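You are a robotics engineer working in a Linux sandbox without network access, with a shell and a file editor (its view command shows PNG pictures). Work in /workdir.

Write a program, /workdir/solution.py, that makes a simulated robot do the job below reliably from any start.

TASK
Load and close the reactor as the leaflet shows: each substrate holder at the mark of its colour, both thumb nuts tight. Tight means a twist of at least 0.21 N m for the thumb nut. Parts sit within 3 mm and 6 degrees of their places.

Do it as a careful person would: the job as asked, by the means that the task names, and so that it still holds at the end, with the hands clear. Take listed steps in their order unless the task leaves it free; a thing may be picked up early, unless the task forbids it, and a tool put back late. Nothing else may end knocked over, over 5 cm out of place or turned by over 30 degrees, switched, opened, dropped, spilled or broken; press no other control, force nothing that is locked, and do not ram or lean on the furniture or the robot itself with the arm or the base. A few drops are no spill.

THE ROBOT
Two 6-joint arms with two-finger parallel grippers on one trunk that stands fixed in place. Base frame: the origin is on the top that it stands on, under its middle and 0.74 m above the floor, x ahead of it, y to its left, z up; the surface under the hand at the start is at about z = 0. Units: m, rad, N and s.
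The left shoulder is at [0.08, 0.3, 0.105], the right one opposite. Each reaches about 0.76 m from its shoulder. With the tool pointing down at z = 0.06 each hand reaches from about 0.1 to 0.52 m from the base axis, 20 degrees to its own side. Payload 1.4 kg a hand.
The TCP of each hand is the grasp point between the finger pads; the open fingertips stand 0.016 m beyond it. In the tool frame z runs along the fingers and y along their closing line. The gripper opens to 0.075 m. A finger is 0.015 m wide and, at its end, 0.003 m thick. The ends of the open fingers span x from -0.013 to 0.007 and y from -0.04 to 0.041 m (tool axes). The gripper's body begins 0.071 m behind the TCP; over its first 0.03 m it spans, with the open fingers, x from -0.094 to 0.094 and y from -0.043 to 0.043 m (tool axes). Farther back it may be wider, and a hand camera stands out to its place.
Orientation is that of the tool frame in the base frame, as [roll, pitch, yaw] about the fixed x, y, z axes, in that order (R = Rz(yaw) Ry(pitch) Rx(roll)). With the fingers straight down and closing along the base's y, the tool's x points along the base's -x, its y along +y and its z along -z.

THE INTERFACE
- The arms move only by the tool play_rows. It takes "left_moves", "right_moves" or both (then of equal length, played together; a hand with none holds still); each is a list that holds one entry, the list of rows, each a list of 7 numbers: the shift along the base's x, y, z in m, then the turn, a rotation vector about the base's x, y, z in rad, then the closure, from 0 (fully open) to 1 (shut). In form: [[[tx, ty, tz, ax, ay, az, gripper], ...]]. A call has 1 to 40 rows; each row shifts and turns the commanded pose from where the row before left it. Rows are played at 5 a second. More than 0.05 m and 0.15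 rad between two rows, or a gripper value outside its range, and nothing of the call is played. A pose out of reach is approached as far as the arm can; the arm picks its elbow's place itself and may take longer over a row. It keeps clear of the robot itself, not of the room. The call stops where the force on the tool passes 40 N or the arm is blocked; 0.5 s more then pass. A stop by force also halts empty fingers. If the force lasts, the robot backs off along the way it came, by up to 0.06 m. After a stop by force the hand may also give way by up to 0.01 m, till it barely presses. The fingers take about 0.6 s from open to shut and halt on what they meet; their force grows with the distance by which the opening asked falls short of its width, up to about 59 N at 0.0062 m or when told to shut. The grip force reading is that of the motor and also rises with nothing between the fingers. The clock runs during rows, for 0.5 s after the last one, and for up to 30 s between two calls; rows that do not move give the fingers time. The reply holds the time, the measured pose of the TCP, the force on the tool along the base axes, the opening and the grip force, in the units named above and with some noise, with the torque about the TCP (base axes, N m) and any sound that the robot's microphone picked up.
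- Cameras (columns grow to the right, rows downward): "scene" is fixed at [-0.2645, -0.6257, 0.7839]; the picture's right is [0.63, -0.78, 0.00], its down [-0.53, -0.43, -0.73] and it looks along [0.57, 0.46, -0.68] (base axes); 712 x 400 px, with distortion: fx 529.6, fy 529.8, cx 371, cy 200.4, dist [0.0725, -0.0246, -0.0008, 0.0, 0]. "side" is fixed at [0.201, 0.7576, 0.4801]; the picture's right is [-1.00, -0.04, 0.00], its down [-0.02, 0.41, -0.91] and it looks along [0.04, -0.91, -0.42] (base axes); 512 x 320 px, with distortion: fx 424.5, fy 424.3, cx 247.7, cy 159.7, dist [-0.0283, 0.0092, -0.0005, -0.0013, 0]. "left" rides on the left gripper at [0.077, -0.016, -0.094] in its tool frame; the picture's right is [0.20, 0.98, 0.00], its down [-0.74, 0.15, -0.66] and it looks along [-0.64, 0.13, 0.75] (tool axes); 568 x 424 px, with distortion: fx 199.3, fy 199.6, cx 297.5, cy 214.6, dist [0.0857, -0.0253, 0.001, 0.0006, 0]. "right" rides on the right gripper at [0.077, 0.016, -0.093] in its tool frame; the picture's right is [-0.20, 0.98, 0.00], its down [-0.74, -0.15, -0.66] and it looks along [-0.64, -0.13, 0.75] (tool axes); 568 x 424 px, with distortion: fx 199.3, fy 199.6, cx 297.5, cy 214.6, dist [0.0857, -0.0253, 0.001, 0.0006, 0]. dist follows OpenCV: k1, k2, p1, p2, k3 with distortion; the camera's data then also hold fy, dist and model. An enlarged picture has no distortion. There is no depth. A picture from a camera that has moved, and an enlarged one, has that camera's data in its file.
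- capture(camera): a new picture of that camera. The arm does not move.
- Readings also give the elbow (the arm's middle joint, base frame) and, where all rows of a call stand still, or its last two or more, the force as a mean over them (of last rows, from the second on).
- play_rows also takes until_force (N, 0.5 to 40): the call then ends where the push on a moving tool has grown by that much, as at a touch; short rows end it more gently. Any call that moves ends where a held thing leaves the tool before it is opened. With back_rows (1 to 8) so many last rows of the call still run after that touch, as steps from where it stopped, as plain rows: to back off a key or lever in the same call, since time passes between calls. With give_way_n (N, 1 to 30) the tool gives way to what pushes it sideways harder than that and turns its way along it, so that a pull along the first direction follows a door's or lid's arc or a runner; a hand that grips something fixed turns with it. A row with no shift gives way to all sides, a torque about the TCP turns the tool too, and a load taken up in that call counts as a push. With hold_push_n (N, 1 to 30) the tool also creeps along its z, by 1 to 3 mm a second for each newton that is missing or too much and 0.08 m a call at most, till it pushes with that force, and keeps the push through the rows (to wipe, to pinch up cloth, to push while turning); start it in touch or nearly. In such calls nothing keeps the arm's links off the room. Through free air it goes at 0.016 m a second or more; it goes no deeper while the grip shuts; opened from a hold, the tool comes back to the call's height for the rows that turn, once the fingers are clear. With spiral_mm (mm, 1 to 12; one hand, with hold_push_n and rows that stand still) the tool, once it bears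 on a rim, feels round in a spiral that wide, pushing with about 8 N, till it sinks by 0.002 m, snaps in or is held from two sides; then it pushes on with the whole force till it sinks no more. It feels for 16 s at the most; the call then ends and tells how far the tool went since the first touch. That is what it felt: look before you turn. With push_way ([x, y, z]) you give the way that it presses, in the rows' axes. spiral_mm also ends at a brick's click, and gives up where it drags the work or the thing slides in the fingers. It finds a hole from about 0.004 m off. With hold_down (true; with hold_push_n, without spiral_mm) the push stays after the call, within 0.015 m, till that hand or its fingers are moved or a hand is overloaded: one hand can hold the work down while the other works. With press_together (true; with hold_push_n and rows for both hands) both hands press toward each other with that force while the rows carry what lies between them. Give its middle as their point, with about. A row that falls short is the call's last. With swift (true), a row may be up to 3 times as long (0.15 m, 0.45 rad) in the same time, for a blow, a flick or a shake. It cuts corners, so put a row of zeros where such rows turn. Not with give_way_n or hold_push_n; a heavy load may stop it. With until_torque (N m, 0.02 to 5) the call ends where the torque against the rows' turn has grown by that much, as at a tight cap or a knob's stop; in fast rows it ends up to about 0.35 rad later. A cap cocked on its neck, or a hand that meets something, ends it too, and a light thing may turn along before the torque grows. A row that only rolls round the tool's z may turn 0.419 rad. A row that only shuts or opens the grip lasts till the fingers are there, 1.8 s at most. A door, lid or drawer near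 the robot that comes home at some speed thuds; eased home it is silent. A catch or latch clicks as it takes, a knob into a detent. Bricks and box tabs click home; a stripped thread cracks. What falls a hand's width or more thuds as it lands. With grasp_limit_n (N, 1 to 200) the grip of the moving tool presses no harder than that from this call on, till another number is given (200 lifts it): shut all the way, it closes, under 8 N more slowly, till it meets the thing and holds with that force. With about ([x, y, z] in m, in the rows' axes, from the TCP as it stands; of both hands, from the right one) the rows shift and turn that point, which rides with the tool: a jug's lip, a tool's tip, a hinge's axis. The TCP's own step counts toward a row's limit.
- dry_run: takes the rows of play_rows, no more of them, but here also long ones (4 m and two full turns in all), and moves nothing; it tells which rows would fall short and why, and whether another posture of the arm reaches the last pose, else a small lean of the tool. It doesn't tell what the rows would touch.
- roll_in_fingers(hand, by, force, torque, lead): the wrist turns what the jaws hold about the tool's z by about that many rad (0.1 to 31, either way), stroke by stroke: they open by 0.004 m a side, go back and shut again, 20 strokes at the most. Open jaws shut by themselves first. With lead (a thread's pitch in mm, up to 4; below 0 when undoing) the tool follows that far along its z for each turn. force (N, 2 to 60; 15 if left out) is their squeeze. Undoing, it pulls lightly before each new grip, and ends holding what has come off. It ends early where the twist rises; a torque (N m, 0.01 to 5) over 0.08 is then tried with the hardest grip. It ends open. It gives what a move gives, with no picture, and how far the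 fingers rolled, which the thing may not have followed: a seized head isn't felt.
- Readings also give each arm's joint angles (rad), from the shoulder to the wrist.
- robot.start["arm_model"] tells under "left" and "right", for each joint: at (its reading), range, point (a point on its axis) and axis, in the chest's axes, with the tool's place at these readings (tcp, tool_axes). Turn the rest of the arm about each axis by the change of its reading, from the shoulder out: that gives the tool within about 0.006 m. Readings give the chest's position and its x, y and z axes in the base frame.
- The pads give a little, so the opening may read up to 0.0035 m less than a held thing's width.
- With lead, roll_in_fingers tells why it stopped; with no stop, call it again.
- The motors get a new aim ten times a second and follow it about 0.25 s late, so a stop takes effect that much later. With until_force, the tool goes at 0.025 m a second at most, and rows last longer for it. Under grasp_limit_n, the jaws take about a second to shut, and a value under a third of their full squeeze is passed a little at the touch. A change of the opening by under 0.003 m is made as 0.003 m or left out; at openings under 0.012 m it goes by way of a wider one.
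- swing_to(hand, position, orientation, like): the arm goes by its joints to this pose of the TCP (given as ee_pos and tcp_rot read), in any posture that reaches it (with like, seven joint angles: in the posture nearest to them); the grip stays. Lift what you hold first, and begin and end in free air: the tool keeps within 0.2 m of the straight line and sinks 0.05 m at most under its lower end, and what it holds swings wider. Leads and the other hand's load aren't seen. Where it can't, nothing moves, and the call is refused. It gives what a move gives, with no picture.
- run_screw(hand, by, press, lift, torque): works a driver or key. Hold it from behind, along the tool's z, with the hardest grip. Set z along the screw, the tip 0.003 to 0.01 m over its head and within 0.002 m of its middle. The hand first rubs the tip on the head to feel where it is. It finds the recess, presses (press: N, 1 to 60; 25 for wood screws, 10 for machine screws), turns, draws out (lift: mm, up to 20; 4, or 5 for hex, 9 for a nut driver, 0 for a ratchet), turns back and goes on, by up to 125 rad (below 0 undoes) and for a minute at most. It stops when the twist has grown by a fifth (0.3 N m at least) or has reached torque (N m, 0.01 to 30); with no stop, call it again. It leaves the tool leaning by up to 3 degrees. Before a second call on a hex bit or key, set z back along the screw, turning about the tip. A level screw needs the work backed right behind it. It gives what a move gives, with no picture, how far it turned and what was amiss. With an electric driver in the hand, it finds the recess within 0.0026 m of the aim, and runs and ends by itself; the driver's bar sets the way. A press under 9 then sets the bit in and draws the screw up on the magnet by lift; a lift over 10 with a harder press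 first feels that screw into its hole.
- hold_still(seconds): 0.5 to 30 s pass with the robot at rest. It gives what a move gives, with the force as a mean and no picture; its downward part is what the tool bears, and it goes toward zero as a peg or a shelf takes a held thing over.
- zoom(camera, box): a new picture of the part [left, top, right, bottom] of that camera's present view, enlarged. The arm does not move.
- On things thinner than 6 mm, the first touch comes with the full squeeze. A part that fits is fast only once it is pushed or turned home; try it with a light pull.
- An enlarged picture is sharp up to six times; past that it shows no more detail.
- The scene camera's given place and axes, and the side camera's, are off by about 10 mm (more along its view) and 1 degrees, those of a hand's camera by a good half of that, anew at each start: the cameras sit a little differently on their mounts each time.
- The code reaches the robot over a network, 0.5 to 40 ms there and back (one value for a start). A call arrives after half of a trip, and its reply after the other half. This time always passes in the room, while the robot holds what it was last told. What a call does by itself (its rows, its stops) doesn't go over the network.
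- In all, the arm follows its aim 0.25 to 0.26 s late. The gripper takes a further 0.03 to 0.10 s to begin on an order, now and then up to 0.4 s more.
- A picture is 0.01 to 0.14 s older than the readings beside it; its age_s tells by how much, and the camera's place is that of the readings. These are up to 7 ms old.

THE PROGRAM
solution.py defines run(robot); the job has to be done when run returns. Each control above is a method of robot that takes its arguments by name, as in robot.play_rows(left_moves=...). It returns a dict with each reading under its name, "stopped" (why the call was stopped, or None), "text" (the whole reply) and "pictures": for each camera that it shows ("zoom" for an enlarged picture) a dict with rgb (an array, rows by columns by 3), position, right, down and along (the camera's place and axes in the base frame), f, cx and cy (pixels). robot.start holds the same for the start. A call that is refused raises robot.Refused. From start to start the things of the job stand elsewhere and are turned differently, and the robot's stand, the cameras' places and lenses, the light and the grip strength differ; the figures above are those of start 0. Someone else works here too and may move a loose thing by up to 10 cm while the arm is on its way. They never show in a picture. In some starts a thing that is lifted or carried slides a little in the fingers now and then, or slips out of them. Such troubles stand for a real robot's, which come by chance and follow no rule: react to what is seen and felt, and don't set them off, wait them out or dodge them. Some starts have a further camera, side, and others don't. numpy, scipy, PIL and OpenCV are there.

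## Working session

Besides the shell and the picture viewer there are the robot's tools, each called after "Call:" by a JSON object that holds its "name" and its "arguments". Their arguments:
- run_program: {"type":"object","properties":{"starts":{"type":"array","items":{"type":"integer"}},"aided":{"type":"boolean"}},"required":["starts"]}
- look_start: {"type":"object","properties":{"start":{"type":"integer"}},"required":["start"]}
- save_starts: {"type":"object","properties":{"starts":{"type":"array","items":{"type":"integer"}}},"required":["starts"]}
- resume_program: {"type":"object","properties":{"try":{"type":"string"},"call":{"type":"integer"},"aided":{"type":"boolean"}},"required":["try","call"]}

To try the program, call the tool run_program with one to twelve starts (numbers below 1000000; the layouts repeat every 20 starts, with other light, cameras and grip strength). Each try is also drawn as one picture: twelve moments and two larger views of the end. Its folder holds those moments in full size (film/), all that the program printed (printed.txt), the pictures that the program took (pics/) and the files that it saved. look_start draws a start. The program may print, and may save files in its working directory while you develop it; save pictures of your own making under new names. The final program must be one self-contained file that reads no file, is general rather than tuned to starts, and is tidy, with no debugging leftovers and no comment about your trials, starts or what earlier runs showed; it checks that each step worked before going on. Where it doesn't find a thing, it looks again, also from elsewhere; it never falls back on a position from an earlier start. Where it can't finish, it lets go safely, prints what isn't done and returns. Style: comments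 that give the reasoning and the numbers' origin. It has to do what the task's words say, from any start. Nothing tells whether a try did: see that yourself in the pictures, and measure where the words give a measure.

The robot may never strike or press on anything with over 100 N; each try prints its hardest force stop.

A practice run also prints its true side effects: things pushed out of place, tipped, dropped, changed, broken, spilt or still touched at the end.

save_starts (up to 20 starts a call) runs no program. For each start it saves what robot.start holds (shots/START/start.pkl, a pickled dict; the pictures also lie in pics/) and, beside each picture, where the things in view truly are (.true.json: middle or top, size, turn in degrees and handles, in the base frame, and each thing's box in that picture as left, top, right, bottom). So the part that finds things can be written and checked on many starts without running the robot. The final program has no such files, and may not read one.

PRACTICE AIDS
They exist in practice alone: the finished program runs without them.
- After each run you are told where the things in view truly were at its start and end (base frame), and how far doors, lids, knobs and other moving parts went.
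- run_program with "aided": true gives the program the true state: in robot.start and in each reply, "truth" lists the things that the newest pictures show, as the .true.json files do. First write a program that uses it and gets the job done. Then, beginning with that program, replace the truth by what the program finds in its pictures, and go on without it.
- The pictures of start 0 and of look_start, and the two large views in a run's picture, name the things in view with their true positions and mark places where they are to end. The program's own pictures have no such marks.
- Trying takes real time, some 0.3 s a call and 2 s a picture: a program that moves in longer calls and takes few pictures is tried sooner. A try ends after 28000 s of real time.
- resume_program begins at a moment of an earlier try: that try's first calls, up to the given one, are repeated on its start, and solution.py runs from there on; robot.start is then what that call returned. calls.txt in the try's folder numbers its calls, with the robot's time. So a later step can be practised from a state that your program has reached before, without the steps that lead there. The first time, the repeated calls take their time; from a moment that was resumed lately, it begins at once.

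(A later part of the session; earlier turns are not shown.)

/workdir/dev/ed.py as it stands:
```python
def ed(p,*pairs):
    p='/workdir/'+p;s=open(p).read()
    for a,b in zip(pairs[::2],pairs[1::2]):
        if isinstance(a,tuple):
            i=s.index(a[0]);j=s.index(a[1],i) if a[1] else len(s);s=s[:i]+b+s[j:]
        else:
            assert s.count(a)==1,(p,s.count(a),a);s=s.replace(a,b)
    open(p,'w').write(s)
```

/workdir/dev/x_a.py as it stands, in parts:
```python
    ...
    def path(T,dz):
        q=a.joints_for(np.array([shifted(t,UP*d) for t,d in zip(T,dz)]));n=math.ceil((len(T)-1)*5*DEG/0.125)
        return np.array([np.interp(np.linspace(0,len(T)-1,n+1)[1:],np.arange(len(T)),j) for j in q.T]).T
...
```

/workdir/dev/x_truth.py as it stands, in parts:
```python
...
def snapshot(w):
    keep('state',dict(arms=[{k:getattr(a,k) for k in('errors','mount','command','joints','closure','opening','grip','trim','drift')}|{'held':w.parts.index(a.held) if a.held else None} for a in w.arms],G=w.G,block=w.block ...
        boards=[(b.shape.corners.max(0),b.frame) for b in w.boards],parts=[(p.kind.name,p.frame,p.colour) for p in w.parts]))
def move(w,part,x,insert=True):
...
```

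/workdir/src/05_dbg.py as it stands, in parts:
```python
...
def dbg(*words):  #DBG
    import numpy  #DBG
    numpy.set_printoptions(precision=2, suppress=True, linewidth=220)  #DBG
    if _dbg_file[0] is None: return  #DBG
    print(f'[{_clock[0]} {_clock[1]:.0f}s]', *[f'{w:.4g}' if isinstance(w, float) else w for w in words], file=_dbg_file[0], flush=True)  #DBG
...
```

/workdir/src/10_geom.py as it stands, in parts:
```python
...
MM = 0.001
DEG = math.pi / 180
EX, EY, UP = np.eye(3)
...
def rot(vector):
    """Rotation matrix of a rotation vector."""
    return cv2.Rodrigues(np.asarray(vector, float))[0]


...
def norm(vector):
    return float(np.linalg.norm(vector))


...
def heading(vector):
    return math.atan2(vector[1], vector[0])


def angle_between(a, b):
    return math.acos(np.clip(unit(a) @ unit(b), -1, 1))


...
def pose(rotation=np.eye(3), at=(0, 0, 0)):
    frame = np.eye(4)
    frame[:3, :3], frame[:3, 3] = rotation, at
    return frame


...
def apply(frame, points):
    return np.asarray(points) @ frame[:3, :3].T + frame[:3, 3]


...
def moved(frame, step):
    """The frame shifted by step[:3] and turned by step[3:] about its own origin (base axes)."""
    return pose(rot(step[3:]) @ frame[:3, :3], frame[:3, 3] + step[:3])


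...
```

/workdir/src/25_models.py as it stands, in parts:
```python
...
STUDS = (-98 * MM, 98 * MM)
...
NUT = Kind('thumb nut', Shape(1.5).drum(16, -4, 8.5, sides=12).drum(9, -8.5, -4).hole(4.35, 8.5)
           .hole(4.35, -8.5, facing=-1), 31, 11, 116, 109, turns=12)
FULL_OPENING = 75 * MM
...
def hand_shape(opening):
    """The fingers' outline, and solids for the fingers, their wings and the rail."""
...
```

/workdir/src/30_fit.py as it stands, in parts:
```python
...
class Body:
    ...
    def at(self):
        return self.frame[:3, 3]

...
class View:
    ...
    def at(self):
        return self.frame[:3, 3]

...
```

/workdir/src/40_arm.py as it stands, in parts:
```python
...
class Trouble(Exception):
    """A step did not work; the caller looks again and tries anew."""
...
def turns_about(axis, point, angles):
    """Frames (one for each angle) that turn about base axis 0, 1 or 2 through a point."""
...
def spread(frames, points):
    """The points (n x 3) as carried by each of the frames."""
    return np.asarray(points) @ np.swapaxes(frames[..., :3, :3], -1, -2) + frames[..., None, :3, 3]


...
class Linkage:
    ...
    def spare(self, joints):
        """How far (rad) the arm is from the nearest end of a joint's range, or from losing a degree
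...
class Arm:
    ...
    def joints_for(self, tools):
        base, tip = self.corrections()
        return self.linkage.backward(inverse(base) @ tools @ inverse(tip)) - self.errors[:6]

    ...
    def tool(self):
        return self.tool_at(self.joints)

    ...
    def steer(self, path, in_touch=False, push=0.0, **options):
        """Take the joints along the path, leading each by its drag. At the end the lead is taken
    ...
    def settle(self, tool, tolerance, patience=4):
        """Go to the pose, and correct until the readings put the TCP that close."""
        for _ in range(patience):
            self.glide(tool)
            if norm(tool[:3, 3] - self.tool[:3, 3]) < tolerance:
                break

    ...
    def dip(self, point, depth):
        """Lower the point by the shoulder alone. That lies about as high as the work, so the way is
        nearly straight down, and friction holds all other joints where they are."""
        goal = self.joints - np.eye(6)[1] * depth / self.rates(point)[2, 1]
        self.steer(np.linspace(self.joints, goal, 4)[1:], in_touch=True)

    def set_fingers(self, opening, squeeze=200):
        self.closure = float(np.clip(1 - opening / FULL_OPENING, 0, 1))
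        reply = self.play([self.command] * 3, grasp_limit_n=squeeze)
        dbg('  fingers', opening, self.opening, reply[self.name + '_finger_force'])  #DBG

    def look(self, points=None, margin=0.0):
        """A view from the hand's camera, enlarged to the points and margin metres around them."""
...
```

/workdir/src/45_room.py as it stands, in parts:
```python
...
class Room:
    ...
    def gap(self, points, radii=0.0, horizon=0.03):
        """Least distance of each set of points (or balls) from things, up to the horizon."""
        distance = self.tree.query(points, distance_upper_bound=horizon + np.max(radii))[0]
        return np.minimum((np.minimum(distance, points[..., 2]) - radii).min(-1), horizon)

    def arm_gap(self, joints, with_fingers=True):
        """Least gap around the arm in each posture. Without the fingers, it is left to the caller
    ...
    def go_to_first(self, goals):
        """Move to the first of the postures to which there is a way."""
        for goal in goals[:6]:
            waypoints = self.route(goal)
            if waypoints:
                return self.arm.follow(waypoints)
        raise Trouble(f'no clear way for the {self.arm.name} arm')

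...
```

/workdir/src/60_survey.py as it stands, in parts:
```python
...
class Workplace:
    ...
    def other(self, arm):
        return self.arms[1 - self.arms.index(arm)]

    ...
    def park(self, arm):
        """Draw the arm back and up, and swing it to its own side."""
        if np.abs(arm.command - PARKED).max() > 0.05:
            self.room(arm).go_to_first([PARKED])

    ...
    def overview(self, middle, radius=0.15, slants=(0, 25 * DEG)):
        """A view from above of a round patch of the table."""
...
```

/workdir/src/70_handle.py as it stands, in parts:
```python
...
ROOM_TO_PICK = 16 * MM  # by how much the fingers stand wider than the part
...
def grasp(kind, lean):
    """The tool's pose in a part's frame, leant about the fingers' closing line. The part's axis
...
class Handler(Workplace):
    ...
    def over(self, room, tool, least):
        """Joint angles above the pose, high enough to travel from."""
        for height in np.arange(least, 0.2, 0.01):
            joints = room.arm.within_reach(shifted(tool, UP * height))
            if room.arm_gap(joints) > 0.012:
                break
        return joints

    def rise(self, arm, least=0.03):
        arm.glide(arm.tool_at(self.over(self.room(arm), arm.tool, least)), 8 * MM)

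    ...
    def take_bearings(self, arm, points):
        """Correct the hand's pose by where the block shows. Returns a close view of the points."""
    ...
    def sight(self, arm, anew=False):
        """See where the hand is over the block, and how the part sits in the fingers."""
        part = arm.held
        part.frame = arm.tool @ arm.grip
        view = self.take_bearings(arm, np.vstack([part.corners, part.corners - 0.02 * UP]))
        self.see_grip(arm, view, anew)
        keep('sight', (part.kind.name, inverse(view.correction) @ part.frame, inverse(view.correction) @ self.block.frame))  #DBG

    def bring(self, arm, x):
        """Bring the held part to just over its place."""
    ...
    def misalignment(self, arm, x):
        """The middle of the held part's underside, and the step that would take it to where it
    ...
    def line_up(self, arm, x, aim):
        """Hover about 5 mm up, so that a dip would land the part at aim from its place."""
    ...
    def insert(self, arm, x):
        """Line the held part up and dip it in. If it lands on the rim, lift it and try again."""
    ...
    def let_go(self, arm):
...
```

```bash
cd /workdir && cat src/70_handle.py
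```

```text
# ---------------------------------------------------------------------------------------------
# Picking up and putting down
# ---------------------------------------------------------------------------------------------

ROOM_TO_PICK = 16 * MM  # by how much the fingers stand wider than the part
ROOM_TO_LET_GO = 7 * MM


def grasp(kind, lean):
    """The tool's pose in a part's frame, leant about the fingers' closing line. The part's axis
    runs through the middle of the pads' stretch that touches it."""
    tool = pose(rot(EY * (math.pi + lean))) @ pose(at=(-0.5 * MM, 0, max(kind.bite / 2, 5 * MM) - FINGERTIP))
    _, back, front, _, _ = FINGER[-1]
    lowest = apply(tool, [(back * MM, 0, FINGERTIP), (front * MM, 0, FINGERTIP)])[:, 2].min()
    return shifted(tool, UP * (kind.half - kind.bite - lowest))


def best_hold(room, tools, opening, stroke):
    """The cost and pose of the best of the tool poses; it has to be able to rise by stroke."""
    arm, lift = room.arm, pose(at=UP * stroke)
    joints = arm.joints_for(tools)
    raised = arm.joints_for(lift @ tools)
    spare = np.minimum(arm.linkage.spare(joints), arm.linkage.spare(raised))
    good = (spare > 0.06) & (np.abs(joints[:, 5]) < arm.linkage.range[5, 1] - 0.27)  # room for a twist
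    good[good] = room.arm_gap(joints[good], with_fingers=False) > 4 * MM
    skin = hand_shape(opening).skin
    good[good] = room.gap(spread(tools[good], skin), horizon=2 * MM) > 0.8 * MM
    if not good.any():
        return math.inf, None
    # Raised a little, the fingertips are clear of what the part stands on, and the gap that is
    # left is the one to its neighbours.
    gap = room.gap(spread(tools[good], skin) + 10 * MM * UP, horizon=12 * MM)
    wide = room.arm_gap(joints[good], with_fingers=False)
    cost = (5 * MM / gap) ** 3 + (6 * MM / wide) ** 2 + (0.06 / spare[good]) ** 2
    cost += (np.maximum(1.15 - raised[good, 2], 0) / 0.15) ** 2  # a stretched arm is clumsy and feels forces poorly
    cost[gap < 2.5 * MM] = math.inf
    return cost.min(), tools[good][cost.argmin()]


def around(frame, kind):
    """The frames that a part could as well have."""
    return frame @ turns_about(2, np.zeros(3), kind.turns)


class Handler(Workplace):
    def seat(self, kind, x, block=None):
        """A part's frame when it is home, x along the block."""
        return (block or self.block).frame @ pose(at=(x, 0, kind.seat + kind.half))

    def plan(self, arm, part, goals, stroke):
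        """The best way to take the part to one of the goal frames: cost, tool pose to pick at, goal."""
        room, kind, best = self.room(arm, [part]), part.kind, (math.inf, None, None)
        for lean in sorted(np.arange(-70, 71, 5) * DEG, key=abs):
            cost = (lean / (20 * DEG)) ** 2
            if cost > best[0]:
                break
            hold = grasp(kind, lean)
            pick_cost, tool = best_hold(room, around(part.frame, kind) @ hold, kind.width + ROOM_TO_PICK, 0.015)
            for goal in goals:
                if cost + pick_cost < best[0]:
                    put_cost, _ = best_hold(room, around(shifted(goal, 3 * MM * UP), kind) @ hold, kind.width + ROOM_TO_LET_GO, stroke)
                    best = min(best, (cost + pick_cost + put_cost, tool, goal), key=lambda way: way[0])
        dbg('plan', arm.name, part.name, best[0], None if best[1] is None else (angle_between(best[1][:3, 2], -part.axis) / DEG, arm.joints_for(best[1])))  #DBG
        return best

    def over(self, room, tool, least):
        """Joint angles above the pose, high enough to travel from."""
        for height in np.arange(least, 0.2, 0.01):
            joints = room.arm.within_reach(shifted(tool, UP * height))
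            if room.arm_gap(joints) > 0.012:
                break
        return joints

    def rise(self, arm, least=0.03):
        arm.glide(arm.tool_at(self.over(self.room(arm), arm.tool, least)), 8 * MM)

    def pick(self, arm, part, tool):
        kind = part.kind
        self.park(self.other(arm))
        room = self.room(arm)
        arm.closure = 1 - (kind.width + ROOM_TO_PICK) / FULL_OPENING
        room.go_to_first([self.over(room, tool, 0.04)])
        view, before = arm.look(part.corners, 0.02), part.frame
        others = [view.hand] + self.bodies([part])
        refit([view], part, leeway([8 * MM, 8 * MM, 1 * MM], 0.004), 5 * MM, others, good=1)
        dbg('pick', part.name, support(view, part, others), step_between(before, part.frame) * 1e3)  #DBG
        if support(view, part, others)[0] < 0.45:
            raise Trouble('moved')
        tool = part.frame @ inverse(before) @ tool
        arm.settle(shifted(tool, UP * (kind.bite + 5 * MM)), 2.5 * MM)
        view, before = arm.look(part.corners, 0.02), part.frame
        others = [view.hand] + self.bodies([part])
        refit([view], part, leeway(2 * MM, 0.004), 3 * MM, others, good=1)
        dbg('pick', part.name, support(view, part, others), step_between(before, part.frame) * 1e3)  #DBG
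        tool = shifted(tool, part.at - before[:3, 3])
        arm.settle(tool, 1.5 * MM)
        arm.set_fingers(0)
        arm.held, arm.grip = part, inverse(arm.tool) @ part.frame
        dbg('gripped', arm.opening, arm.grip[:3, 3] * 1e3, arm.grip[:3, 2] * 1e3)  #DBG
        arm.grip[1, 3] = 0
        self.rise(arm)

    def take_bearings(self, arm, points):
        """Correct the hand's pose by where the block shows. Returns a close view of the points."""
        block = Body(BLOCK, self.block.frame)
        wide, close = arm.look(block.corners, 0.01), arm.look(points, 0.012)
        others = [close.hand] + self.bodies([self.block])
        if arm.held:
            others.append(Body(arm.held.shape, arm.tool @ arm.grip))
        share = refit([wide, close], block, leeway(4 * MM, 0.015), 5 * MM, others, good=0.8)
        dbg('bearings', share, step_between(self.block.frame, block.frame) * 1e3)  #DBG
        if share < 0.5:
            raise Trouble('the block is not where it was')
        correction = self.block.frame @ inverse(block.frame)
        arm.drift = correction @ arm.drift
        for thing in (close, close.hand):
            thing.frame = correction @ thing.frame
        close.correction = correction  #DBG
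        return close

    def see_grip(self, arm, view, anew):
        """Find how the part sits in the fingers: it can pivot about their closing line, and slide."""
        part, tool = arm.held, view.hand.frame
        expected, others = tool @ arm.grip, [view.hand] + self.bodies()
        pads = tool @ pose(at=(0, 0, FINGERTIP - part.kind.bite / 2))
        loose = leeway([3 * MM, 0.5 * MM, 2 * MM], [0.01, 0.1, 0.02], tool[:3, :3])
        # One picture tells distance poorly, so once that is known it is left alone if possible.
        line = np.append(unit(expected[:3, 3] - view.at), [0, 0, 0])
        searches = [(loose + np.outer(line, line) / (0.2 * MM) ** 2, (-1, 0, 1), [(0, 0)]),
                    (loose, (-7, -5, -3, -2, -1, 0, 1, 2, 3, 5, 7), [(0, 0), (0, 2), (0, 4), (0, 7), (-2, 0), (2, 0), (-4, 0), (4, 0)])]
        best = (-1.0, None)
        for weight, pivots, slides in searches[anew:]:
            for pivot, (aside, out) in itertools.product(pivots, slides):
                part.frame = pads @ pose(rot(EY * 0.035 * pivot), (aside * MM, 0, out * MM)) @ inverse(pads) @ expected
                fit([view], [part], {part: weight}, COARSE_TO_FINE[-3:], others)
                step = step_between(expected, part.frame)
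                # Rims lie close together and are easily mixed up: in doubt the part has not moved.
                score = support(view, part, others, 0.3 * MM)[0] - min(norm(step[3:]) + 10 * norm(step[:3]), 0.1)
                best = max(best, (score, part.frame), key=lambda found: found[0])
            if best[0] > 0.65:
                break
        part.frame = best[1]
        arm.grip = inverse(tool) @ part.frame
        dbg('grip', best[0], arm.grip[:3, 3] * 1e3, (arm.grip[:2, 2] * 1e3).round())  #DBG

    def sight(self, arm, anew=False):
        """See where the hand is over the block, and how the part sits in the fingers."""
        part = arm.held
        part.frame = arm.tool @ arm.grip
        view = self.take_bearings(arm, np.vstack([part.corners, part.corners - 0.02 * UP]))
        self.see_grip(arm, view, anew)
        keep('sight', (part.kind.name, inverse(view.correction) @ part.frame, inverse(view.correction) @ self.block.frame))  #DBG

    def bring(self, arm, x):
        """Bring the held part to just over its place."""
        kind, room = arm.held.kind, self.room(arm)
        depth = kind.entry - kind.seat
        _, tool = best_hold(room, around(shifted(self.seat(kind, x), 6 * MM * UP), kind) @ inverse(arm.grip),
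                            kind.width + ROOM_TO_LET_GO, depth - 4 * MM)
        if tool is None:
            raise Trouble(f'the {arm.held.name} cannot be put in as it is held')
        room.go_to_first([self.over(room, tool, depth + 0.02)])
        arm.glide(shifted(tool, UP * (depth + 8 * MM)))
        self.sight(arm, anew=True)

    def misalignment(self, arm, x):
        """The middle of the held part's underside, and the step that would take it to where it
        begins to enter."""
        part, block = arm.held, self.block
        part.frame = arm.tool @ arm.grip
        foot = part.at - part.kind.half * part.axis
        if part.kind is BAR:
            turn = min((step_between(part.frame, frame)[3:] for frame in around(block.frame, BAR)), key=norm)
        else:
            turn = rotvec(turn_onto(part.axis, block.axis))
        miss = np.append(apply(block.frame, (x, 0, part.kind.entry)) - foot, turn)
        dbg(' miss', miss * 1e3, [(t['centre'], t['tilt']) for t in self.robot.last.get('truth') or [] if 'centre' in t and norm(t['centre'] - part.at) < 0.012])  #DBG
        return foot, miss

    def line_up(self, arm, x, aim):
        """Hover about 5 mm up, so that a dip would land the part at aim from its place."""
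        for _ in range(10):
            foot, miss = self.misalignment(arm, x)
            height, way = -miss[2], arm.dip_way(foot)
            landing = miss + aim - height * way
            off = norm(landing[:2]) + abs(landing[5]) * STUDS[1]
            if not 2 * MM < height < 9 * MM or off > 4 * MM or norm(landing[3:5]) > 0.03:
                arm.shift(foot, miss + aim - 5 * MM * way)
                self.sight(arm)
            elif off > 0.6 * MM:
                dbg('NUDGE', landing * 1e3)  #DBG
                arm.nudge(foot, landing, arm.held.kind is BAR)
            else:
                break

    def press_home(self, arm, x):
        """Lower the part; wherever it sticks, twist it to and fro and push a little harder.
        Tells whether it went home."""
        kind, push, before, step = arm.held.kind, 0, 0.0, 7 * MM
        limit = 25 if kind in (LINER, LID) else 5
        for _ in range(20):
            self.sight(arm)
            foot, miss = self.misalignment(arm, x)
            depth, left = miss[2], kind.entry - kind.seat - miss[2]
            stuck = depth - before < 0.6 * step
            if left < 3 * MM and push >= min(limit, 10) and depth - before < 1.5 * MM:
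                break
            if stuck and depth < 3 * MM and (norm(miss[:2]) > 1.8 * MM or push >= min(limit, 10)):
                return False
            if depth - before < 1 * MM and push >= limit:
                break
            push = min(push + 5 * (stuck or left < 3 * MM and push < 10), limit)
            dbg('PUSH', push)  #DBG
            before, step = depth, np.clip(left, 2 * MM, 8 * MM if push else 14 * MM)
            miss[:3] = np.append(miss[:2] * (depth < 5 * MM or not push), -step if depth > 3 * MM else -4 * MM)
            if push and kind is not BAR:
                arm.wiggle(foot, miss, push)
            else:
                arm.shift(foot, miss, push=push, in_touch=True)
        arm.steer([arm.joints], in_touch=True)
        self.sight(arm)
        self.misalignment(arm, x)
        return depth > 3 * MM

    def insert(self, arm, x):
        """Line the held part up and dip it in. If it lands on the rim, lift it and try again."""
        self.bring(arm, x)
        aim = np.zeros(6)
        for attempt in range(6):
            self.line_up(arm, x, aim)
            foot, miss = self.misalignment(arm, x)
            above = arm.tool
            dbg('DIP', attempt)  #DBG
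            arm.dip(foot, 7 * MM - miss[2])
            if self.press_home(arm, x):
                return self.let_go(arm)
            arm.glide(above, in_touch=True)
            self.sight(arm)
            aim[:2] = 0.6 * MM * math.sqrt(attempt) * rot(UP * 2.4 * attempt)[0, :2]
        raise Trouble(f'the {arm.held.name} does not go in')

    def let_go(self, arm):
        part = arm.held
        part.frame = arm.tool @ arm.grip
        arm.set_fingers(part.kind.width + ROOM_TO_LET_GO)
        arm.held = None
        self.rise(arm)
```

```bash
cd /workdir && cat dev/x_truth.py dev/x_a.py dev/resume.py build.sh; grep -E "TQ|screw|tz" runs/025_start12/dbg.txt | cut -c1-200 | head -50
```

```text
NAMES={'white liner':LINER,'liner lid':LID,'clamp bar':BAR,'disc spring pack':SPRING,'thumb nut':NUT}
OBLIQUE=False
def start_aided(robot):
    w=Handler(robot);seen={}
    def note():
        for t in robot.truth or []:
            if 'centre' in t: seen[(t['name'],tuple(np.round(t['centre'],2)))]=t
    note()
    for a in w.arms: a.follow([np.array([-0.25, -0.35, 1.65, 1.45, math.pi / 2, 0])])
    w.calibrate()
    keep('calib',([a.errors for a in w.arms],[a.mount for a in w.arms],w.block.frame,w.colours))
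    for x,y in ((.26,.1),(.44,.1),(.44,.33),(.26,.33),(.26,-.1),(.44,-.1),(.42,-.3),(.26,-.3),(.26,-.5),(.42,-.5)):
        w.overview(np.array([x,y,0.02]));keep('overview',(x,y));note()
        if not OBLIQUE: continue
        try: w.overview(np.array([x,y,0.02]),slants=(35*DEG,50*DEG));keep('oblique',(x,y));note()
        except Trouble: pass
    T=w.T=list(seen.values());keep('truth',T);tb=[t for t in T if t['name']=='reactor block'][0]
    fr=lambda t:pose(rot(UP*t['yaw']*DEG),t['centre'])
    tf=shifted(fr(tb),-UP*0.058)
    if (tf[:3,0]@w.block.frame[:3,0])<0: tf=tf@pose(rot(UP*math.pi))
    w.G=G=w.block.frame@inverse(tf);keep('gauge',G);dbg('gauge',step_between(np.eye(4),G)*1e3)
    w.heaps=np.clip(1.9*(GRID[...,0]-0.48),0,0.3)*(GRID[...,1]<-0.05)
    for t in T:
        n=t['name']
        if n in NAMES: w.parts.append(Part(NAMES[n],G@fr(t)))
        elif 'holder' in n: w.parts.append(Part(HOLDER,G@fr(t),n.split()[0]))
        elif 'board' in n: w.boards.append(Body(Shape(5).box(t['size'][0]*500,t['size'][1]*500,0,8),G@shifted(fr(t),-UP*t['centre'][2])))
    return w
def snapshot(w):
    keep('state',dict(arms=[{k:getattr(a,k) for k in('errors','mount','command','joints','closure','opening','grip','trim','drift')}|{'held':w.parts.index(a.held) if a.held else None} for a in w.arms],G=w.G,block=w.block.frame,colours=w.colours,heaps=w.heaps,
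        boards=[(b.shape.corners.max(0),b.frame) for b in w.boards],parts=[(p.kind.name,p.frame,p.colour) for p in w.parts]))
def move(w,part,x,insert=True):
    k=part.kind
    ways=[(*w.plan(a,part,[w.seat(k,x)],k.entry-k.seat+4*MM),a) for a in w.arms]
    c,tool,_,a=min(ways,key=lambda v:v[0])
    if tool is None: dbg('NO WAY');return
    try: w.pick(a,part,tool)
    except Trouble as e:
        if str(e)!='moved': raise
        w.overview(part.at*[1,1,0]);T=[t for t in w.robot.truth if 'centre' in t and k.name.split()[-1]==t['name'].split()[-1] and all(norm(t['centre']-o.at)>0.02 for o in w.parts if o is not part)];dbg('MOVED',T)
        part.frame=w.G@pose(rot(UP*T[0]['yaw']*DEG),T[0]['centre']);return move(w,part,x,insert)
    if insert: w.insert(a,x)
    snapshot(w);return a

def restore(robot):
    import base64,zlib
    st,S=pickle.loads(zlib.decompress(base64.b64decode(STATE)))
    for p in st['pictures'].values(): p['rgb']=np.zeros((424,568,3),np.uint8)
    robot.start=st;w=Handler(robot)
    K={k.name:k for k in (LINER,HOLDER,LID,BAR,SPRING,NUT)}
    w.block=Body(BLOCK,S['block']);w.colours=S['colours'];w.G=S.get('G');w.heaps=S['heaps']
    w.boards=[Body(Shape(5).box(c[0]*1e3,c[1]*1e3,0,8),f) for c,f in S['boards']]
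    w.parts=[Part(K[k],f,c) for k,f,c in S['parts']]
    for a,d in zip(w.arms,S['arms']):
        a.__dict__.update(d);a.held=None if d['held'] is None else w.parts[d['held']]
    return w
def run(robot):
    import traceback
    robot=Log(robot)
    try:
        if robot.start['time']>5: w=restore(robot);w.resumed=True
        else: w=start_aided(robot);snapshot(w)
        main(w)
    except Exception as e:
        dbg(traceback.format_exc());print('EXC',repr(e)[:200])
def scene(w,at,cam='scene',r=0.06):
    p=w.robot.start['pictures'].get(cam)
    if not p: return
    l=(at-p['position'])@np.array([p['right'],p['down'],p['along']]).T;u=p['f']*l[:2]/l[2]+[p['cx'],p['cy']];h=max(p['f']*r/l[2],34)
    try: w.robot.zoom(camera=cam,box=[int(v) for v in (u[0]-h*1.5,u[1]-h,u[0]+h*1.5,u[1]+h)]);dbg('SCENE',cam)
    except w.robot.Refused: pass
def raw(a,name,**kw):
    t0=a.tool;r=getattr(a.robot,name)(**kw);a.take_readings(r)
    dbg('RAW',name,{k:v for k,v in kw.items() if 'moves' not in k},'moved',step_between(t0,a.tool)*1e3,'F',a.force,a.torque,'q',a.joints,'open',a.opening);return r
def tz(w,a,p):
    a.look(p.corners,0.02)
    T=[t for t in w.robot.truth if 'centre' in t and norm((t['centre']-p.at)[:2])<0.012 and p.kind.name.split()[-1] in t['name'].split()[-1]];dbg('TRUTH',p.name,T,'believed',p.at*1e3)
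    if T: p.frame=shifted(p.frame,UP*(T[0]['centre'][2]-p.at[2]))
    return p.at[2]-p.kind.half
def arc(w,a,nut,leans=range(-45,46,5)):
    room=w.room(a,[nut]);best=(-9,None,None);ang=-np.arange(144)*5*DEG
    for lean in leans:
        tools=pose(at=nut.at)@turns_about(2,np.zeros(3),ang)@grasp(NUT,lean*DEG)
        q=a.joints_for(tools);good=(a.linkage.spare(q)>0.07)&(q[:,2]>0.95)
        good[good]=room.arm_gap(q[good],with_fingers=False)>8*MM
        good[good]=room.gap(spread(tools[good],hand_shape(0.046).skin))>4*MM
        run=0
        for i in range(1,144):
            run=run+1 if good[i] and good[i-1] and np.abs(q[i]-q[i-1]).max()<0.2 else 0
            sc=run*5-abs(lean-10)*1.0
            if run and sc>best[0]: best=(sc,tools[i-run:i+1],lean)
    dbg('ARC',best[0],best[2]);return best[1]
def bearing(w,a,nut):
    block=Body(BLOCK,w.block.frame);wide=a.look(block.corners,0.01);close=a.look(np.vstack([nut.corners,nut.corners-0.02*UP]),0.012)
    others=[close.hand]+w.bodies([w.block])
    seen=refit([wide,close],block,leeway(4*MM,0.015),5*MM,others,good=0.8)
    c=w.block.frame@inverse(block.frame);a.drift=c@a.drift
    T=[t for t in w.robot.truth if 'centre' in t and norm((t['centre']-nut.at)[:2])<0.025 and 'nut' in t['name']]
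    dbg('BEAR',seen,apply(inverse(a.tool),nut.at)*1e3,[(t['centre'],t['yaw'],t['tilt']) for t in T],heading(a.tool[:3,1])/DEG)
    return T[0]['centre'][2] if T else nut.at[2]
def screw(w,a,nut,x,mode):
    nut.frame=w.block.frame@pose(at=(x,0,nut.at[2]));tools=arc(w,a,nut);z0=nut.at[2]
    a.closure=1-0.046/FULL_OPENING;room=w.room(a);room.go_to_first([w.over(room,tools[0],0.03)]);bearing(w,a,nut);a.settle(tools[0],1.5*MM)
    def path(T,dz):
        q=a.joints_for(np.array([shifted(t,UP*d) for t,d in zip(T,dz)]));n=math.ceil((len(T)-1)*5*DEG/0.125)
        return np.array([np.interp(np.linspace(0,len(T)-1,n+1)[1:],np.arange(len(T)),j) for j in q.T]).T
    def tq():
        a.look(nut.corners,0.02);T=[t for t in w.robot.truth if 'centre' in t and norm((t['centre']-nut.at)[:2])<0.025 and 'nut' in t['name']]
        dbg('TQ',round(a.torque[2]*100),a.force.round(),'j6',round(a.joints[5]*10),'open',round(a.opening*1e4),'tool',round(heading(a.tool[:3,1])/DEG),[(round(t['centre'][2]*1e3),round(t['yaw'])) for t in T])
    done=False
    for k in range(14 if mode!='kill' else 4):
        z=bearing(w,a,nut);nut.frame=shifted(nut.frame,UP*(z-nut.at[2]))
        if mode=='run' and z<0.1195 or done: break
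        a.set_fingers(0,15 if mode!='kill' else (8,15,30,200)[k]);N=len(tools);st=N if mode=='run' else 4
        for i in range(0,N-1 if mode!='kill' else 28,st):
            T=tools[i:i+st+1];a.steer(path(T,z-z0-(i+np.arange(len(T)))*5/360*1.25*MM),in_touch=True,push=3*(k<2 and mode=='run'));tq()
            if mode=='tight' and a.torque[2]>0.3: done=True;break
        a.set_fingers(0.046)
        if not done: T=tools[:i+st+1];a.steer(path(T[::-1],np.full(len(T),z-z0)))
    w.rise(a);snapshot(w)
def tz(w,a,p):
    w.robot.capture(camera='scene');T=w.robot.truth or []
    a.look(p.corners,0.03);T=T+w.robot.truth
    T=[t for t in T if 'centre' in t and norm((apply(w.G,t['centre'])-p.at)[:2])<0.012 and p.kind.name.split()[-1] in t['name'].split()[-1]];dbg('TRUTH',p.name,T[:1],'believed',p.at*1e3)
    if T: p.frame=shifted(p.frame,UP*(T[0]['centre'][2]-p.at[2]))
    return p.at[2]-p.kind.half
def main(w):
    of=lambda k:[p for p in w.parts if p.kind is k]
    todo=lambda k:[p for p in of(k) if p.at[2]<0.06]
    for p in todo(BAR): tz(w,move(w,p,0),p)
    for p,x in zip(of(SPRING),STUDS):
        if p.at[2]<0.06: tz(w,move(w,p,x),p)
    NUT.seat=0.112
    for p,x in zip(of(NUT),STUDS):
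        a=move(w,p,x,False);w.bring(a,x);w.line_up(a,x,np.zeros(6));foot,miss=w.misalignment(a,x);dbg('DIP');a.dip(foot,7*MM-miss[2]);w.sight(a);w.misalignment(a,x)
        a.steer([a.joints],in_touch=True);w.let_go(a);snapshot(w);screw(w,a,p,x,'run')
    for i,m in ((1,'tight'),(0,'tight'),(1,'kill')): dbg('MODE',i,m);screw(w,a,of(NUT)[i],STUDS[i],m)
import sys;sys.path.insert(0,'/workdir/dev')
from dv import *
import base64,zlib,re
d=sys.argv[1];S=[(n,x) for name,n,x in kept(d) if name=='state'];print('states at',[n for n,x in S])
n,x=S[int(sys.argv[2])];s=int(d.rstrip('/').split('start')[-1])
st=loadlog(d)[0][3]
if 'arm_model' not in st or 'left' not in st['pictures']:
    st=pickle.loads(zlib.decompress(base64.b64decode(re.search(r"STATE=b'(.*)'",open(d+'/solution.py').read())[1])))[0]
open('/workdir/dev/x_state.py','w').write('STATE='+repr(base64.b64encode(zlib.compress(pickle.dumps((st,x)))))+'\n');print('call',n)
#!/bin/bash
# ./build.sh final | ./build.sh [extra files appended after src]
cd /workdir
if [ "$1" = final ]; then cat src/*.py | grep -v '#DBG$' > solution.py; else cat src/*.py "$@" > solution.py; fi
python -m py_compile solution.py && wc -l solution.py
[32 939s] TQ 3 [ 0. -0.  3.] j6 14 open 312 tool 60 [(123, -113)]
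[39 954s] TQ 3 [-0. -1.  1.] j6 14 open 304 tool 60 [(122, 88)]
[46 969s] TQ 8 [-2. -3.  0.] j6 14 open 309 tool 60 [(122, -64)]
[53 984s] TQ 8 [ 1.  1. -0.] j6 14 open 309 tool 60 [(121, 139)]
[60 1000s] TQ 4 [0. 1. 0.] j6 14 open 294 tool 60 [(120, -8)]
[67 1015s] TQ -2 [ 1. -0. -1.] j6 14 open 316 tool 60 [(120, -161)]
[74 1030s] TQ 4 [-2. -4.  0.] j6 14 open 295 tool 60 [(119, 39)]
```

```bash
cd /workdir && python - <<'E'
import sys;sys.path.insert(0,'dev')
from ed import ed
ed('dev/x_a.py',"        a=move(w,p,x,False);w.bring(a,x);w.line_up","""        for _ in range(4):
            was=p.at
            try: a=move(w,p,x,False);w.bring(a,x);break
            except Halted as e:
                a=w.arms[1];a.held=None;dbg('DROP');w.robot.capture(camera='scene');T=w.robot.truth;w.overview(was*[1,1,0],0.2);T=T+w.robot.truth
                T=[t for t in T if t['name']=='thumb nut' and 'centre' in t and all(norm(apply(w.G,t['centre'])-o.at)>0.02 for o in of(NUT) if o is not p)];dbg(T)
                p.frame=w.G@pose(rot(UP*T[0]['yaw']*DEG),T[0]['centre'])
        w.line_up""")
E
python dev/resume.py runs/023_start12 -2; ./build.sh dev/x_state.py dev/x_truth.py dev/x_a.py
```

```text
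states at [60, 97, 135, 145]
call 135
1529 solution.py
```

Call:
{"name": "resume_program", "arguments": {"try": "023_start12", "call": 610, "aided": true}}

```text
start 12: the program ran to its end; ended at 1384 s after 300 calls; force stops 0; side effects: none; picture: runs/026_start12/film.png
truly, at the start (base frame, m): reactor block middle [0.318, -0.089, 0.058], turned -107.0 degrees; white liner middle [0.383, 0.269, 0.034], turned -88.0 degrees; blue substrate holder middle [0.252, 0.201, 0.038], turned -44.0 degrees; liner lid middle [0.308, 0.266, 0.021], turned -88.0 degrees; white liner middle [0.419, 0.206, 0.034], turned 178.0 degrees; orange substrate holder middle [0.206, 0.141, 0.038], turned -107.0 degrees; liner lid middle [0.311, 0.193, 0.021], turned -88.0 degrees; white liner middle [0.389, 0.123, 0.034], turned -88.0 degrees; green substrate holder middle [0.22, 0.281, 0.038], turned -147.0 degrees; liner lid middle [0.297, 0.12, 0.021], turned 2.0 degrees; clamp bar middle [0.367, -0.429, 0.024], turned -89.0 degrees; disc spring pack middle [0.268, -0.269, 0.006], turned 128.0 degrees; disc spring pack middle [0.244, -0.378, 0.014], turned 9.0 degrees; thumb nut middle [0.321, -0.423, 0.017], turned 6.0 degrees; thumb nut middle [0.191, -0.429, 0.009], turned -66.0 degrees; reactor leaflet middle [0.573, -0.301, 0.133], turned -89.0 degrees
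truly, at the end (base frame, m): reactor block middle [0.318, -0.089, 0.058], turned -106.0 degrees; liner lid middle [0.333, -0.034, 0.078], turned -170.0 degrees; liner lid middle [0.317, -0.089, 0.078], turned 170.0 degrees; white liner middle [0.302, -0.143, 0.046], turned -99.0 degrees; liner lid middle [0.302, -0.144, 0.078], turned 43.0 degrees; clamp bar middle [0.318, -0.089, 0.094], turned 74.0 degrees; disc spring pack middle [0.345, 0.004, 0.105], turned -148.0 degrees; disc spring pack middle [0.29, -0.184, 0.103], turned -10.0 degrees; thumb nut middle [0.345, 0.005, 0.119], turned 38.0 degrees; thumb nut middle [0.29, -0.183, 0.117], turned 163.0 degrees; blue t-shirt middle [0.237, 0.473, 0.044], its own corners (two of the hem, then the upper outer ends) [[0.143, 0.464, 0.003], [0.247, 0.491, 0.002], [0.156, 0.344, 0.012], [0.168, 0.532, 0.001]], the middle of its top edge [0.347, 0.44, 0.005], 12% lying open; clamp board middle [0.317, -0.43, 0.01], turned -89.0 degrees; reactor leaflet middle [0.573, -0.301, 0.133], turned -89.0 degrees; liner board middle [0.311, 0.193, 0.004], turned -88.0 degrees
EXC Halted('the right arm stopped: stopped in row 8 (right hand): the held thing left the tool; the commanded pose is now the measured one')
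```

```bash
cd /workdir; grep -E "TQ|MODE|DROP|ARC|REPLY|fingers" runs/026_start12/dbg.txt | cut -c1-170 | tail -n +14 | grep -v "fingers 0.046" | head -120
```

```text
[57 990s] TQ 0 [-1.  0. -1.] j6 14 open 315 tool 60 [(121, 153)]
[62 999s]   fingers 0 0.0302 14.9
[64 1005s] TQ 4 [0. 0. 0.] j6 14 open 295 tool 60 [(120, -7)]
[69 1014s]   fingers 0 0.0316 9.7
[71 1020s] TQ 2 [-4. -6. -1.] j6 14 open 316 tool 60 [(120, -161)]
[76 1030s]   fingers 0 0.0305 14.7
[78 1036s] TQ 8 [-1. -0. -0.] j6 14 open 295 tool 60 [(119, 38)]
[92 1065s]   fingers 0 0.029 51.1
[105 1081s]   fingers 0.038 0.0379 0
[106 1084s] ARC 245 5
[115 1103s]   fingers 0 0.0302 11.3
[117 1112s] TQ 2 [-1. -1.  1.] j6 19 open 294 tool -4 [(122, 153)]
[122 1124s]   fingers 0 0.0316 14.6
[124 1132s] TQ 3 [-1. -1.  2.] j6 19 open 316 tool -4 [(121, -95)]
[129 1145s]   fingers 0 0.0294 16
[131 1153s] TQ 5 [-2.  0.  2.] j6 19 open 295 tool -4 [(120, 18)]
[136 1165s]   fingers 0 0.0316 16.2
[138 1174s] TQ 4 [-2.  0.  0.] j6 19 open 316 tool -4 [(119, 128)]
[143 1186s] MODE 1 tight
[143 1186s] ARC 240 5
[153 1204s]   fingers 0 0.0295 10.4
[155 1206s] TQ 3 [-2. -1. -2.] j6 -16 open 295 tool -140 [(119, 107)]
[157 1208s] TQ 6 [-0. -0.  0.] j6 -12 open 297 tool -160 [(119, 88)]
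[159 1210s] TQ -1 [-1. -0. -1.] j6 -9 open 298 tool 180 [(119, 67)]
[161 1212s] TQ 6 [-3. -1. -4.] j6 -6 open 298 tool 160 [(119, 47)]
[163 1214s] TQ 7 [-2. -0.  0.] j6 -3 open 298 tool 140 [(119, 27)]
[165 1216s] TQ 7 [-4. -0. -2.] j6 0 open 297 tool 120 [(119, 7)]
[167 1218s] TQ 2 [-1.  2.  0.] j6 2 open 295 tool 100 [(119, -13)]
[169 1220s] TQ 3 [-4.  1. -2.] j6 5 open 295 tool 80 [(119, -32)]
[171 1222s] TQ 2 [-2.  2. -1.] j6 8 open 295 tool 60 [(119, -52)]
[173 1224s] TQ 4 [-1.  0.  0.] j6 11 open 295 tool 41 [(119, -72)]
[175 1226s] TQ 10 [-1.  1. -2.] j6 14 open 295 tool 21 [(119, -92)]
[177 1228s] TQ 5 [ 0.  2. -1.] j6 18 open 297 tool 1 [(119, -112)]
[179 1229s] TQ -1 [-0.  0. -2.] j6 19 open 297 tool -4 [(119, -117)]
[184 1241s]   fingers 0 0.0315 16
[186 1243s] TQ 3 [-0. -0.  6.] j6 -16 open 314 tool -140 [(118, -134)]
[188 1245s] TQ -4 [-1.  1.  7.] j6 -12 open 314 tool -160 [(118, -154)]
[190 1247s] TQ 4 [-2.  2.  6.] j6 -9 open 314 tool -180 [(118, -172)]
[192 1249s] TQ 3 [-0.  0.  5.] j6 -6 open 312 tool 160 [(118, 169)]
[194 1251s] TQ 7 [-2.  1.  5.] j6 -3 open 312 tool 140 [(118, 150)]
[196 1253s] TQ 4 [0. 2. 7.] j6 0 open 312 tool 120 [(118, 130)]
[198 1255s] TQ 4 [-0.  2.  4.] j6 2 open 309 tool 100 [(118, 112)]
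[200 1257s] TQ 6 [1. 0. 4.] j6 5 open 295 tool 80 [(118, 102)]
[202 1259s] TQ 3 [-1.  1.  3.] j6 8 open 294 tool 60 [(118, 82)]
[204 1261s] TQ -1 [-2.  1.  2.] j6 11 open 294 tool 40 [(118, 62)]
[206 1263s] TQ -5 [-2. -1.  0.] j6 15 open 294 tool 20 [(118, 43)]
[208 1265s] TQ 3 [-3. -0.  1.] j6 18 open 294 tool 1 [(118, 24)]
[210 1267s] TQ 5 [-1.  2.  1.] j6 19 open 295 tool -4 [(118, 18)]
[215 1279s]   fingers 0 0.0315 14
[217 1281s] TQ 2 [ 0. -1.  0.] j6 -16 open 315 tool -140 [(118, -1)]
[219 1283s] TQ 4 [-1.  1.  0.] j6 -12 open 315 tool -160 [(118, -20)]
[221 1285s] TQ 7 [-1.  0. -0.] j6 -9 open 316 tool -180 [(118, -40)]
[223 1287s] TQ 6 [-1.  2. -0.] j6 -6 open 316 tool 160 [(118, -61)]
[225 1289s] TQ 4 [0. 3. 1.] j6 -3 open 316 tool 140 [(117, -80)]
[227 1291s] TQ 8 [-0.  4.  1.] j6 0 open 316 tool 120 [(117, -101)]
[229 1293s] TQ 6 [0. 2. 1.] j6 2 open 316 tool 100 [(117, -121)]
[231 1295s] TQ 4 [1. 2. 4.] j6 5 open 316 tool 80 [(117, -141)]
[233 1297s] TQ 7 [-2.  2.  0.] j6 8 open 315 tool 60 [(117, -160)]
[235 1299s] TQ 2 [-2.  1. -1.] j6 11 open 312 tool 41 [(117, -175)]
[237 1301s] TQ 21 [-0. -0. -1.] j6 14 open 300 tool 22 [(117, -176)]
[239 1303s] TQ 0 [-1. -0.  1.] j6 18 open 300 tool 0 [(117, -177)]
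[241 1305s] TQ 9 [-3. -3.  0.] j6 19 open 290 tool -5 [(117, -177)]
[246 1317s]   fingers 0 0.0309 15
[248 1319s] TQ 8 [-0. -1.  1.] j6 -16 open 315 tool -139 [(117, -178)]
[250 1321s] TQ 16 [-0.  0.  2.] j6 -13 open 297 tool -159 [(117, -179)]
[252 1323s] TQ 25 [-1. -1. -1.] j6 -9 open 316 tool -179 [(117, 177)]
[254 1326s] TQ 8 [-3. -1.  0.] j6 -6 open 300 tool 160 [(117, 177)]
[256 1328s] TQ 22 [0. 1. 1.] j6 -4 open 309 tool 141 [(117, 176)]
[258 1330s] TQ 6 [-2. -2. -1.] j6 -1 open 307 tool 120 [(117, 175)]
[260 1332s] TQ 25 [-1.  5.  0.] j6 2 open 301 tool 102 [(117, 174)]
[262 1334s] TQ 15 [-3.  5. -1.] j6 5 open 311 tool 81 [(117, 173)]
[264 1337s] TQ 18 [-2.  4.  0.] j6 8 open 295 tool 61 [(117, 173)]
[266 1339s] TQ 8 [-3.  2. -1.] j6 11 open 314 tool 41 [(117, 171)]
[268 1341s] TQ 2 [-1.  3. -0.] j6 14 open 305 tool 21 [(117, 171)]
[270 1344s] TQ 24 [-0.  1.  3.] j6 18 open 309 tool 2 [(117, 170)]
[272 1346s] TQ 16 [ 0.  1. -0.] j6 19 open 315 tool -3 [(117, 170)]
[277 1358s]   fingers 0 0.0297 10.6
[279 1360s] TQ 26 [ 1. -3. -3.] j6 -16 open 314 tool -139 [(117, 169)]
[281 1362s] TQ 2 [ 0. -3. -2.] j6 -12 open 304 tool -161 [(117, 168)]
[283 1364s] TQ 27 [-2. -2. -2.] j6 -9 open 307 tool -178 [(117, 168)]
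[285 1367s] TQ 10 [-2. -1.  1.] j6 -6 open 314 tool 160 [(117, 167)]
[287 1369s] TQ 26 [-2.  0.  0.] j6 -3 open 300 tool 141 [(117, 167)]
[289 1371s] TQ 13 [-6. -1. -3.] j6 -1 open 309 tool 121 [(117, 166)]
[291 1373s] TQ 10 [-3.  2. -2.] j6 2 open 293 tool 100 [(117, 166)]
[293 1375s] TQ 21 [-4.  3. -2.] j6 5 open 309 tool 82 [(117, 165)]
[295 1378s] TQ 11 [-2.  6. -0.] j6 8 open 301 tool 61 [(117, 165)]
[297 1380s] TQ 24 [-1.  7. -1.] j6 11 open 295 tool 42 [(117, 164)]
[299 1382s] TQ 17 [0. 7. 0.] j6 14 open 279 tool 22 [(117, 163)]
[300 1384s] REPLY play_rows stopped in row 8 (right hand): the held thing left the tool; the commanded pose is now the measured one ['stopped in row 8 (right hand): the h
    for i,m in ((1,'tight'),(0,'tight'),(1,'kill')): dbg('MODE',i,m);screw(w,a,of(NUT)[i],STUDS[i],m)
```

```bash
cd /workdir
cat > src/75_nuts.py <<'E'
# ---------------------------------------------------------------------------------------------
# Screwing the nuts down
# ---------------------------------------------------------------------------------------------

PITCH = 1.25 * MM / (2 * math.pi)  # M8, per radian
NUT_OPENING = 46 * MM
# The task asks for 0.21 N m; the joints' friction adds up to 0.15 N m to the reading.
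TIGHT = 0.40
# The pads slip on the knurl at about 0.018 N m for each newton, so this grip cannot overdo it.
NUT_SQUEEZE = 32


class Fitter(Handler):
    def plan_strokes(self, nut):
        """The arm with the longest clockwise stroke on the nut, its tool pose at the start of that
        stroke (from the nut's middle), and the stroke's angle."""
        best, notch = (0.0, None), 5 * DEG
        for arm in self.arms:
            room = self.room(arm, [nut])
            for lean in np.arange(-45, 46, 5) * DEG:
                holds = turns_about(2, np.zeros(3), -np.arange(0, 4 * math.pi, notch)) @ grasp(NUT, lean)
                tools = pose(at=nut.at) @ holds
                joints = arm.joints_for(tools)
                good = (arm.linkage.spare(joints) > 0.07) & (joints[:, 2] > 0.95)
                good[good] = room.arm_gap(joints[good], with_fingers=False) > 8 * MM
                good[good] = room.gap(spread(tools[good], hand_shape(NUT_OPENING).skin)) > 4 * MM
                first = 0
                for last in range(len(good)):
                    first = first if good[last] else last + 1
                    stroke = (last - first) * notch
                    score = stroke * math.cos(1.5 * lean)
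                    best = max(best, (score, arm, holds[min(first, last)], stroke), key=lambda way: way[0])
        if best[0] < 20 * DEG:
            raise Trouble('no arm can turn the thumb nut')
        dbg('ARC', best[1].name, best[3] / DEG, angle_between(best[2][:3, 2], -UP) / DEG)  #DBG
        return best[1:]

    def screw(self, nut, lowest):
        """Turn the nut till it is tight or its underside is at the lowest height. Tells which."""
        arm, hold, stroke = self.plan_strokes(nut)

        def turn(start, end, gripping):
            angles = np.linspace(start, end, math.ceil(abs(end - start) / 0.125) + 1)[1:]
            tools = turns_about(2, nut.at, -angles) @ pose(at=nut.at) @ hold
            tools[:, 2, 3] -= gripping * PITCH * (angles - start)
            # A light push helps the thread to catch.
            arm.steer(arm.joints_for(tools), gripping, 3 * (gripping and to_go(NUT.seat) > 7 * math.pi))
            nut.frame = moved(nut.frame, -gripping * (end - start) * np.append(PITCH * UP, UP))

        def to_go(height):
            return (nut.at[2] - NUT.half - height) / PITCH

        self.approach(arm, pose(at=nut.at) @ hold, NUT_OPENING)
        self.take_bearings(arm, nut.corners)
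        arm.settle(pose(at=nut.at) @ hold, 1.5 * MM)
        angle, twist, squeeze = 0.0, 0.0, NUT_SQUEEZE
        while twist < TIGHT and to_go(lowest) > 0:
            if angle:
                turn(angle, 0, False)
            angle = 0.0
            arm.set_fingers(0, squeeze)
            while twist < TIGHT and to_go(lowest) > 0 and angle < stroke:
                # The twist can only be read at rest, so the last half turn is made in small steps.
                step = min(max(to_go(NUT.seat) - math.pi, 3 * DEG if twist > 0.2 else 8 * DEG), stroke - angle)
                turn(angle, angle + step, True)
                angle, twist, before = angle + step, arm.torque[2], twist
                dbg('TQ', round(twist * 100), arm.force.round(), round(arm.opening * 1e4), round(angle / DEG), round(nut.at[2] * 1e3, 2))  #DBG
                if before > 0.25 and twist < before:  # the pads have slipped
                    squeeze += 8
                    arm.set_fingers(0, squeeze)
            arm.set_fingers(NUT_OPENING)
        self.rise(arm)
        return twist >= TIGHT

    def tighten(self, nuts):
        """Take turns on the nuts, so that the bar stays level, until both are found tight."""
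        tight = 0
        for visit in range(10):
            tight = tight + 1 if self.screw(nuts[visit % 2], NUT.seat - visit * 0.4 * MM) else 0
            if tight == 2:
                return
        raise Trouble('the thumb nuts do not get tight')


E
python - <<'E'
import sys;sys.path.insert(0,'dev')
from ed import ed
ed('src/70_handle.py',"""    def pick(self, arm, part, tool):
        kind = part.kind
        self.park(self.other(arm))
        room = self.room(arm)
        arm.closure = 1 - (kind.width + ROOM_TO_PICK) / FULL_OPENING
        room.go_to_first([self.over(room, tool, 0.04)])
""","""    def approach(self, arm, tool, opening):
        \"\"\"Bring the empty hand over the pose.\"\"\"
        self.park(self.other(arm))
        room = self.room(arm)
        arm.closure = 1 - opening / FULL_OPENING
        room.go_to_first([self.over(room, tool, 0.04)])

    def pick(self, arm, part, tool):
        kind = part.kind
        self.approach(arm, tool, kind.width + ROOM_TO_PICK)
""")
s=open('dev/x_truth.py').read().replace('Handler(robot)','Fitter(robot)');open('dev/x_truth.py','w').write(s)
E
cat > dev/x_a.py <<'E'
def tr(w,a):
    a.look(w.block.corners,0.02);dbg('TRUTH',[(t['name'][-4:],round(t['centre'][2]*1e3),round(t['yaw']),t['tilt']) for t in w.robot.truth if 'centre' in t and t['centre'][2]>0.09 and 'leaf' not in t['name'] or 'block' in t['name']])
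def main(w):
    of=lambda k:[p for p in w.parts if p.kind is k]
    for p,x in zip(of(NUT),STUDS):
        for _ in range(4):
            was=p.at
            try: a=move(w,p,x,False);w.bring(a,x);break
            except Halted as e:
                a=w.arms[1];a.held=None;dbg('DROP');w.robot.capture(camera='scene');T=w.robot.truth;w.overview(was*[1,1,0],0.2);T=T+w.robot.truth
                T=[t for t in T if t['name']=='thumb nut' and 'centre' in t and all(norm(apply(w.G,t['centre'])-o.at)>0.02 for o in of(NUT) if o is not p)];dbg(T)
                p.frame=w.G@pose(rot(UP*T[0]['yaw']*DEG),T[0]['centre'])
        w.line_up(a,x,np.zeros(6));foot,miss=w.misalignment(a,x);dbg('DIP');a.dip(foot,7*MM-miss[2]);w.sight(a);w.misalignment(a,x)
        a.steer([a.joints],in_touch=True);w.let_go(a);p.frame=w.block.frame@pose(at=(x,0,0.1229));snapshot(w)
    S=w.screw
    def sc(n,l):
        r=S(n,l);dbg('SCREWED',r);tr(w,w.arms[1]);snapshot(w);return r
    w.screw=sc;w.tighten(of(NUT))
    dbg('KILL');nut=of(NUT)[1];a,hold,stroke=w.plan_strokes(nut);hold=pose(rot(-UP*stroke*0.4))@hold
    w.approach(a,pose(at=nut.at)@hold,NUT_OPENING);w.take_bearings(a,nut.corners);a.settle(pose(at=nut.at)@hold,1.5*MM);a.set_fingers(0)
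    for k in range(1,25):
        a.steer([a.joints_for(pose(rot(-UP*k*2.5*DEG),nut.at)@hold)],True);dbg('TQ',round(a.torque[2]*100),a.force.round(),a.opening,round(heading(a.tool[:3,1])/DEG))
        if k%2==0: tr(w,a)
    a.set_fingers(NUT_OPENING);w.rise(a)
E
./build.sh dev/x_state.py dev/x_truth.py dev/x_a.py
```

```text
1576 solution.py
```

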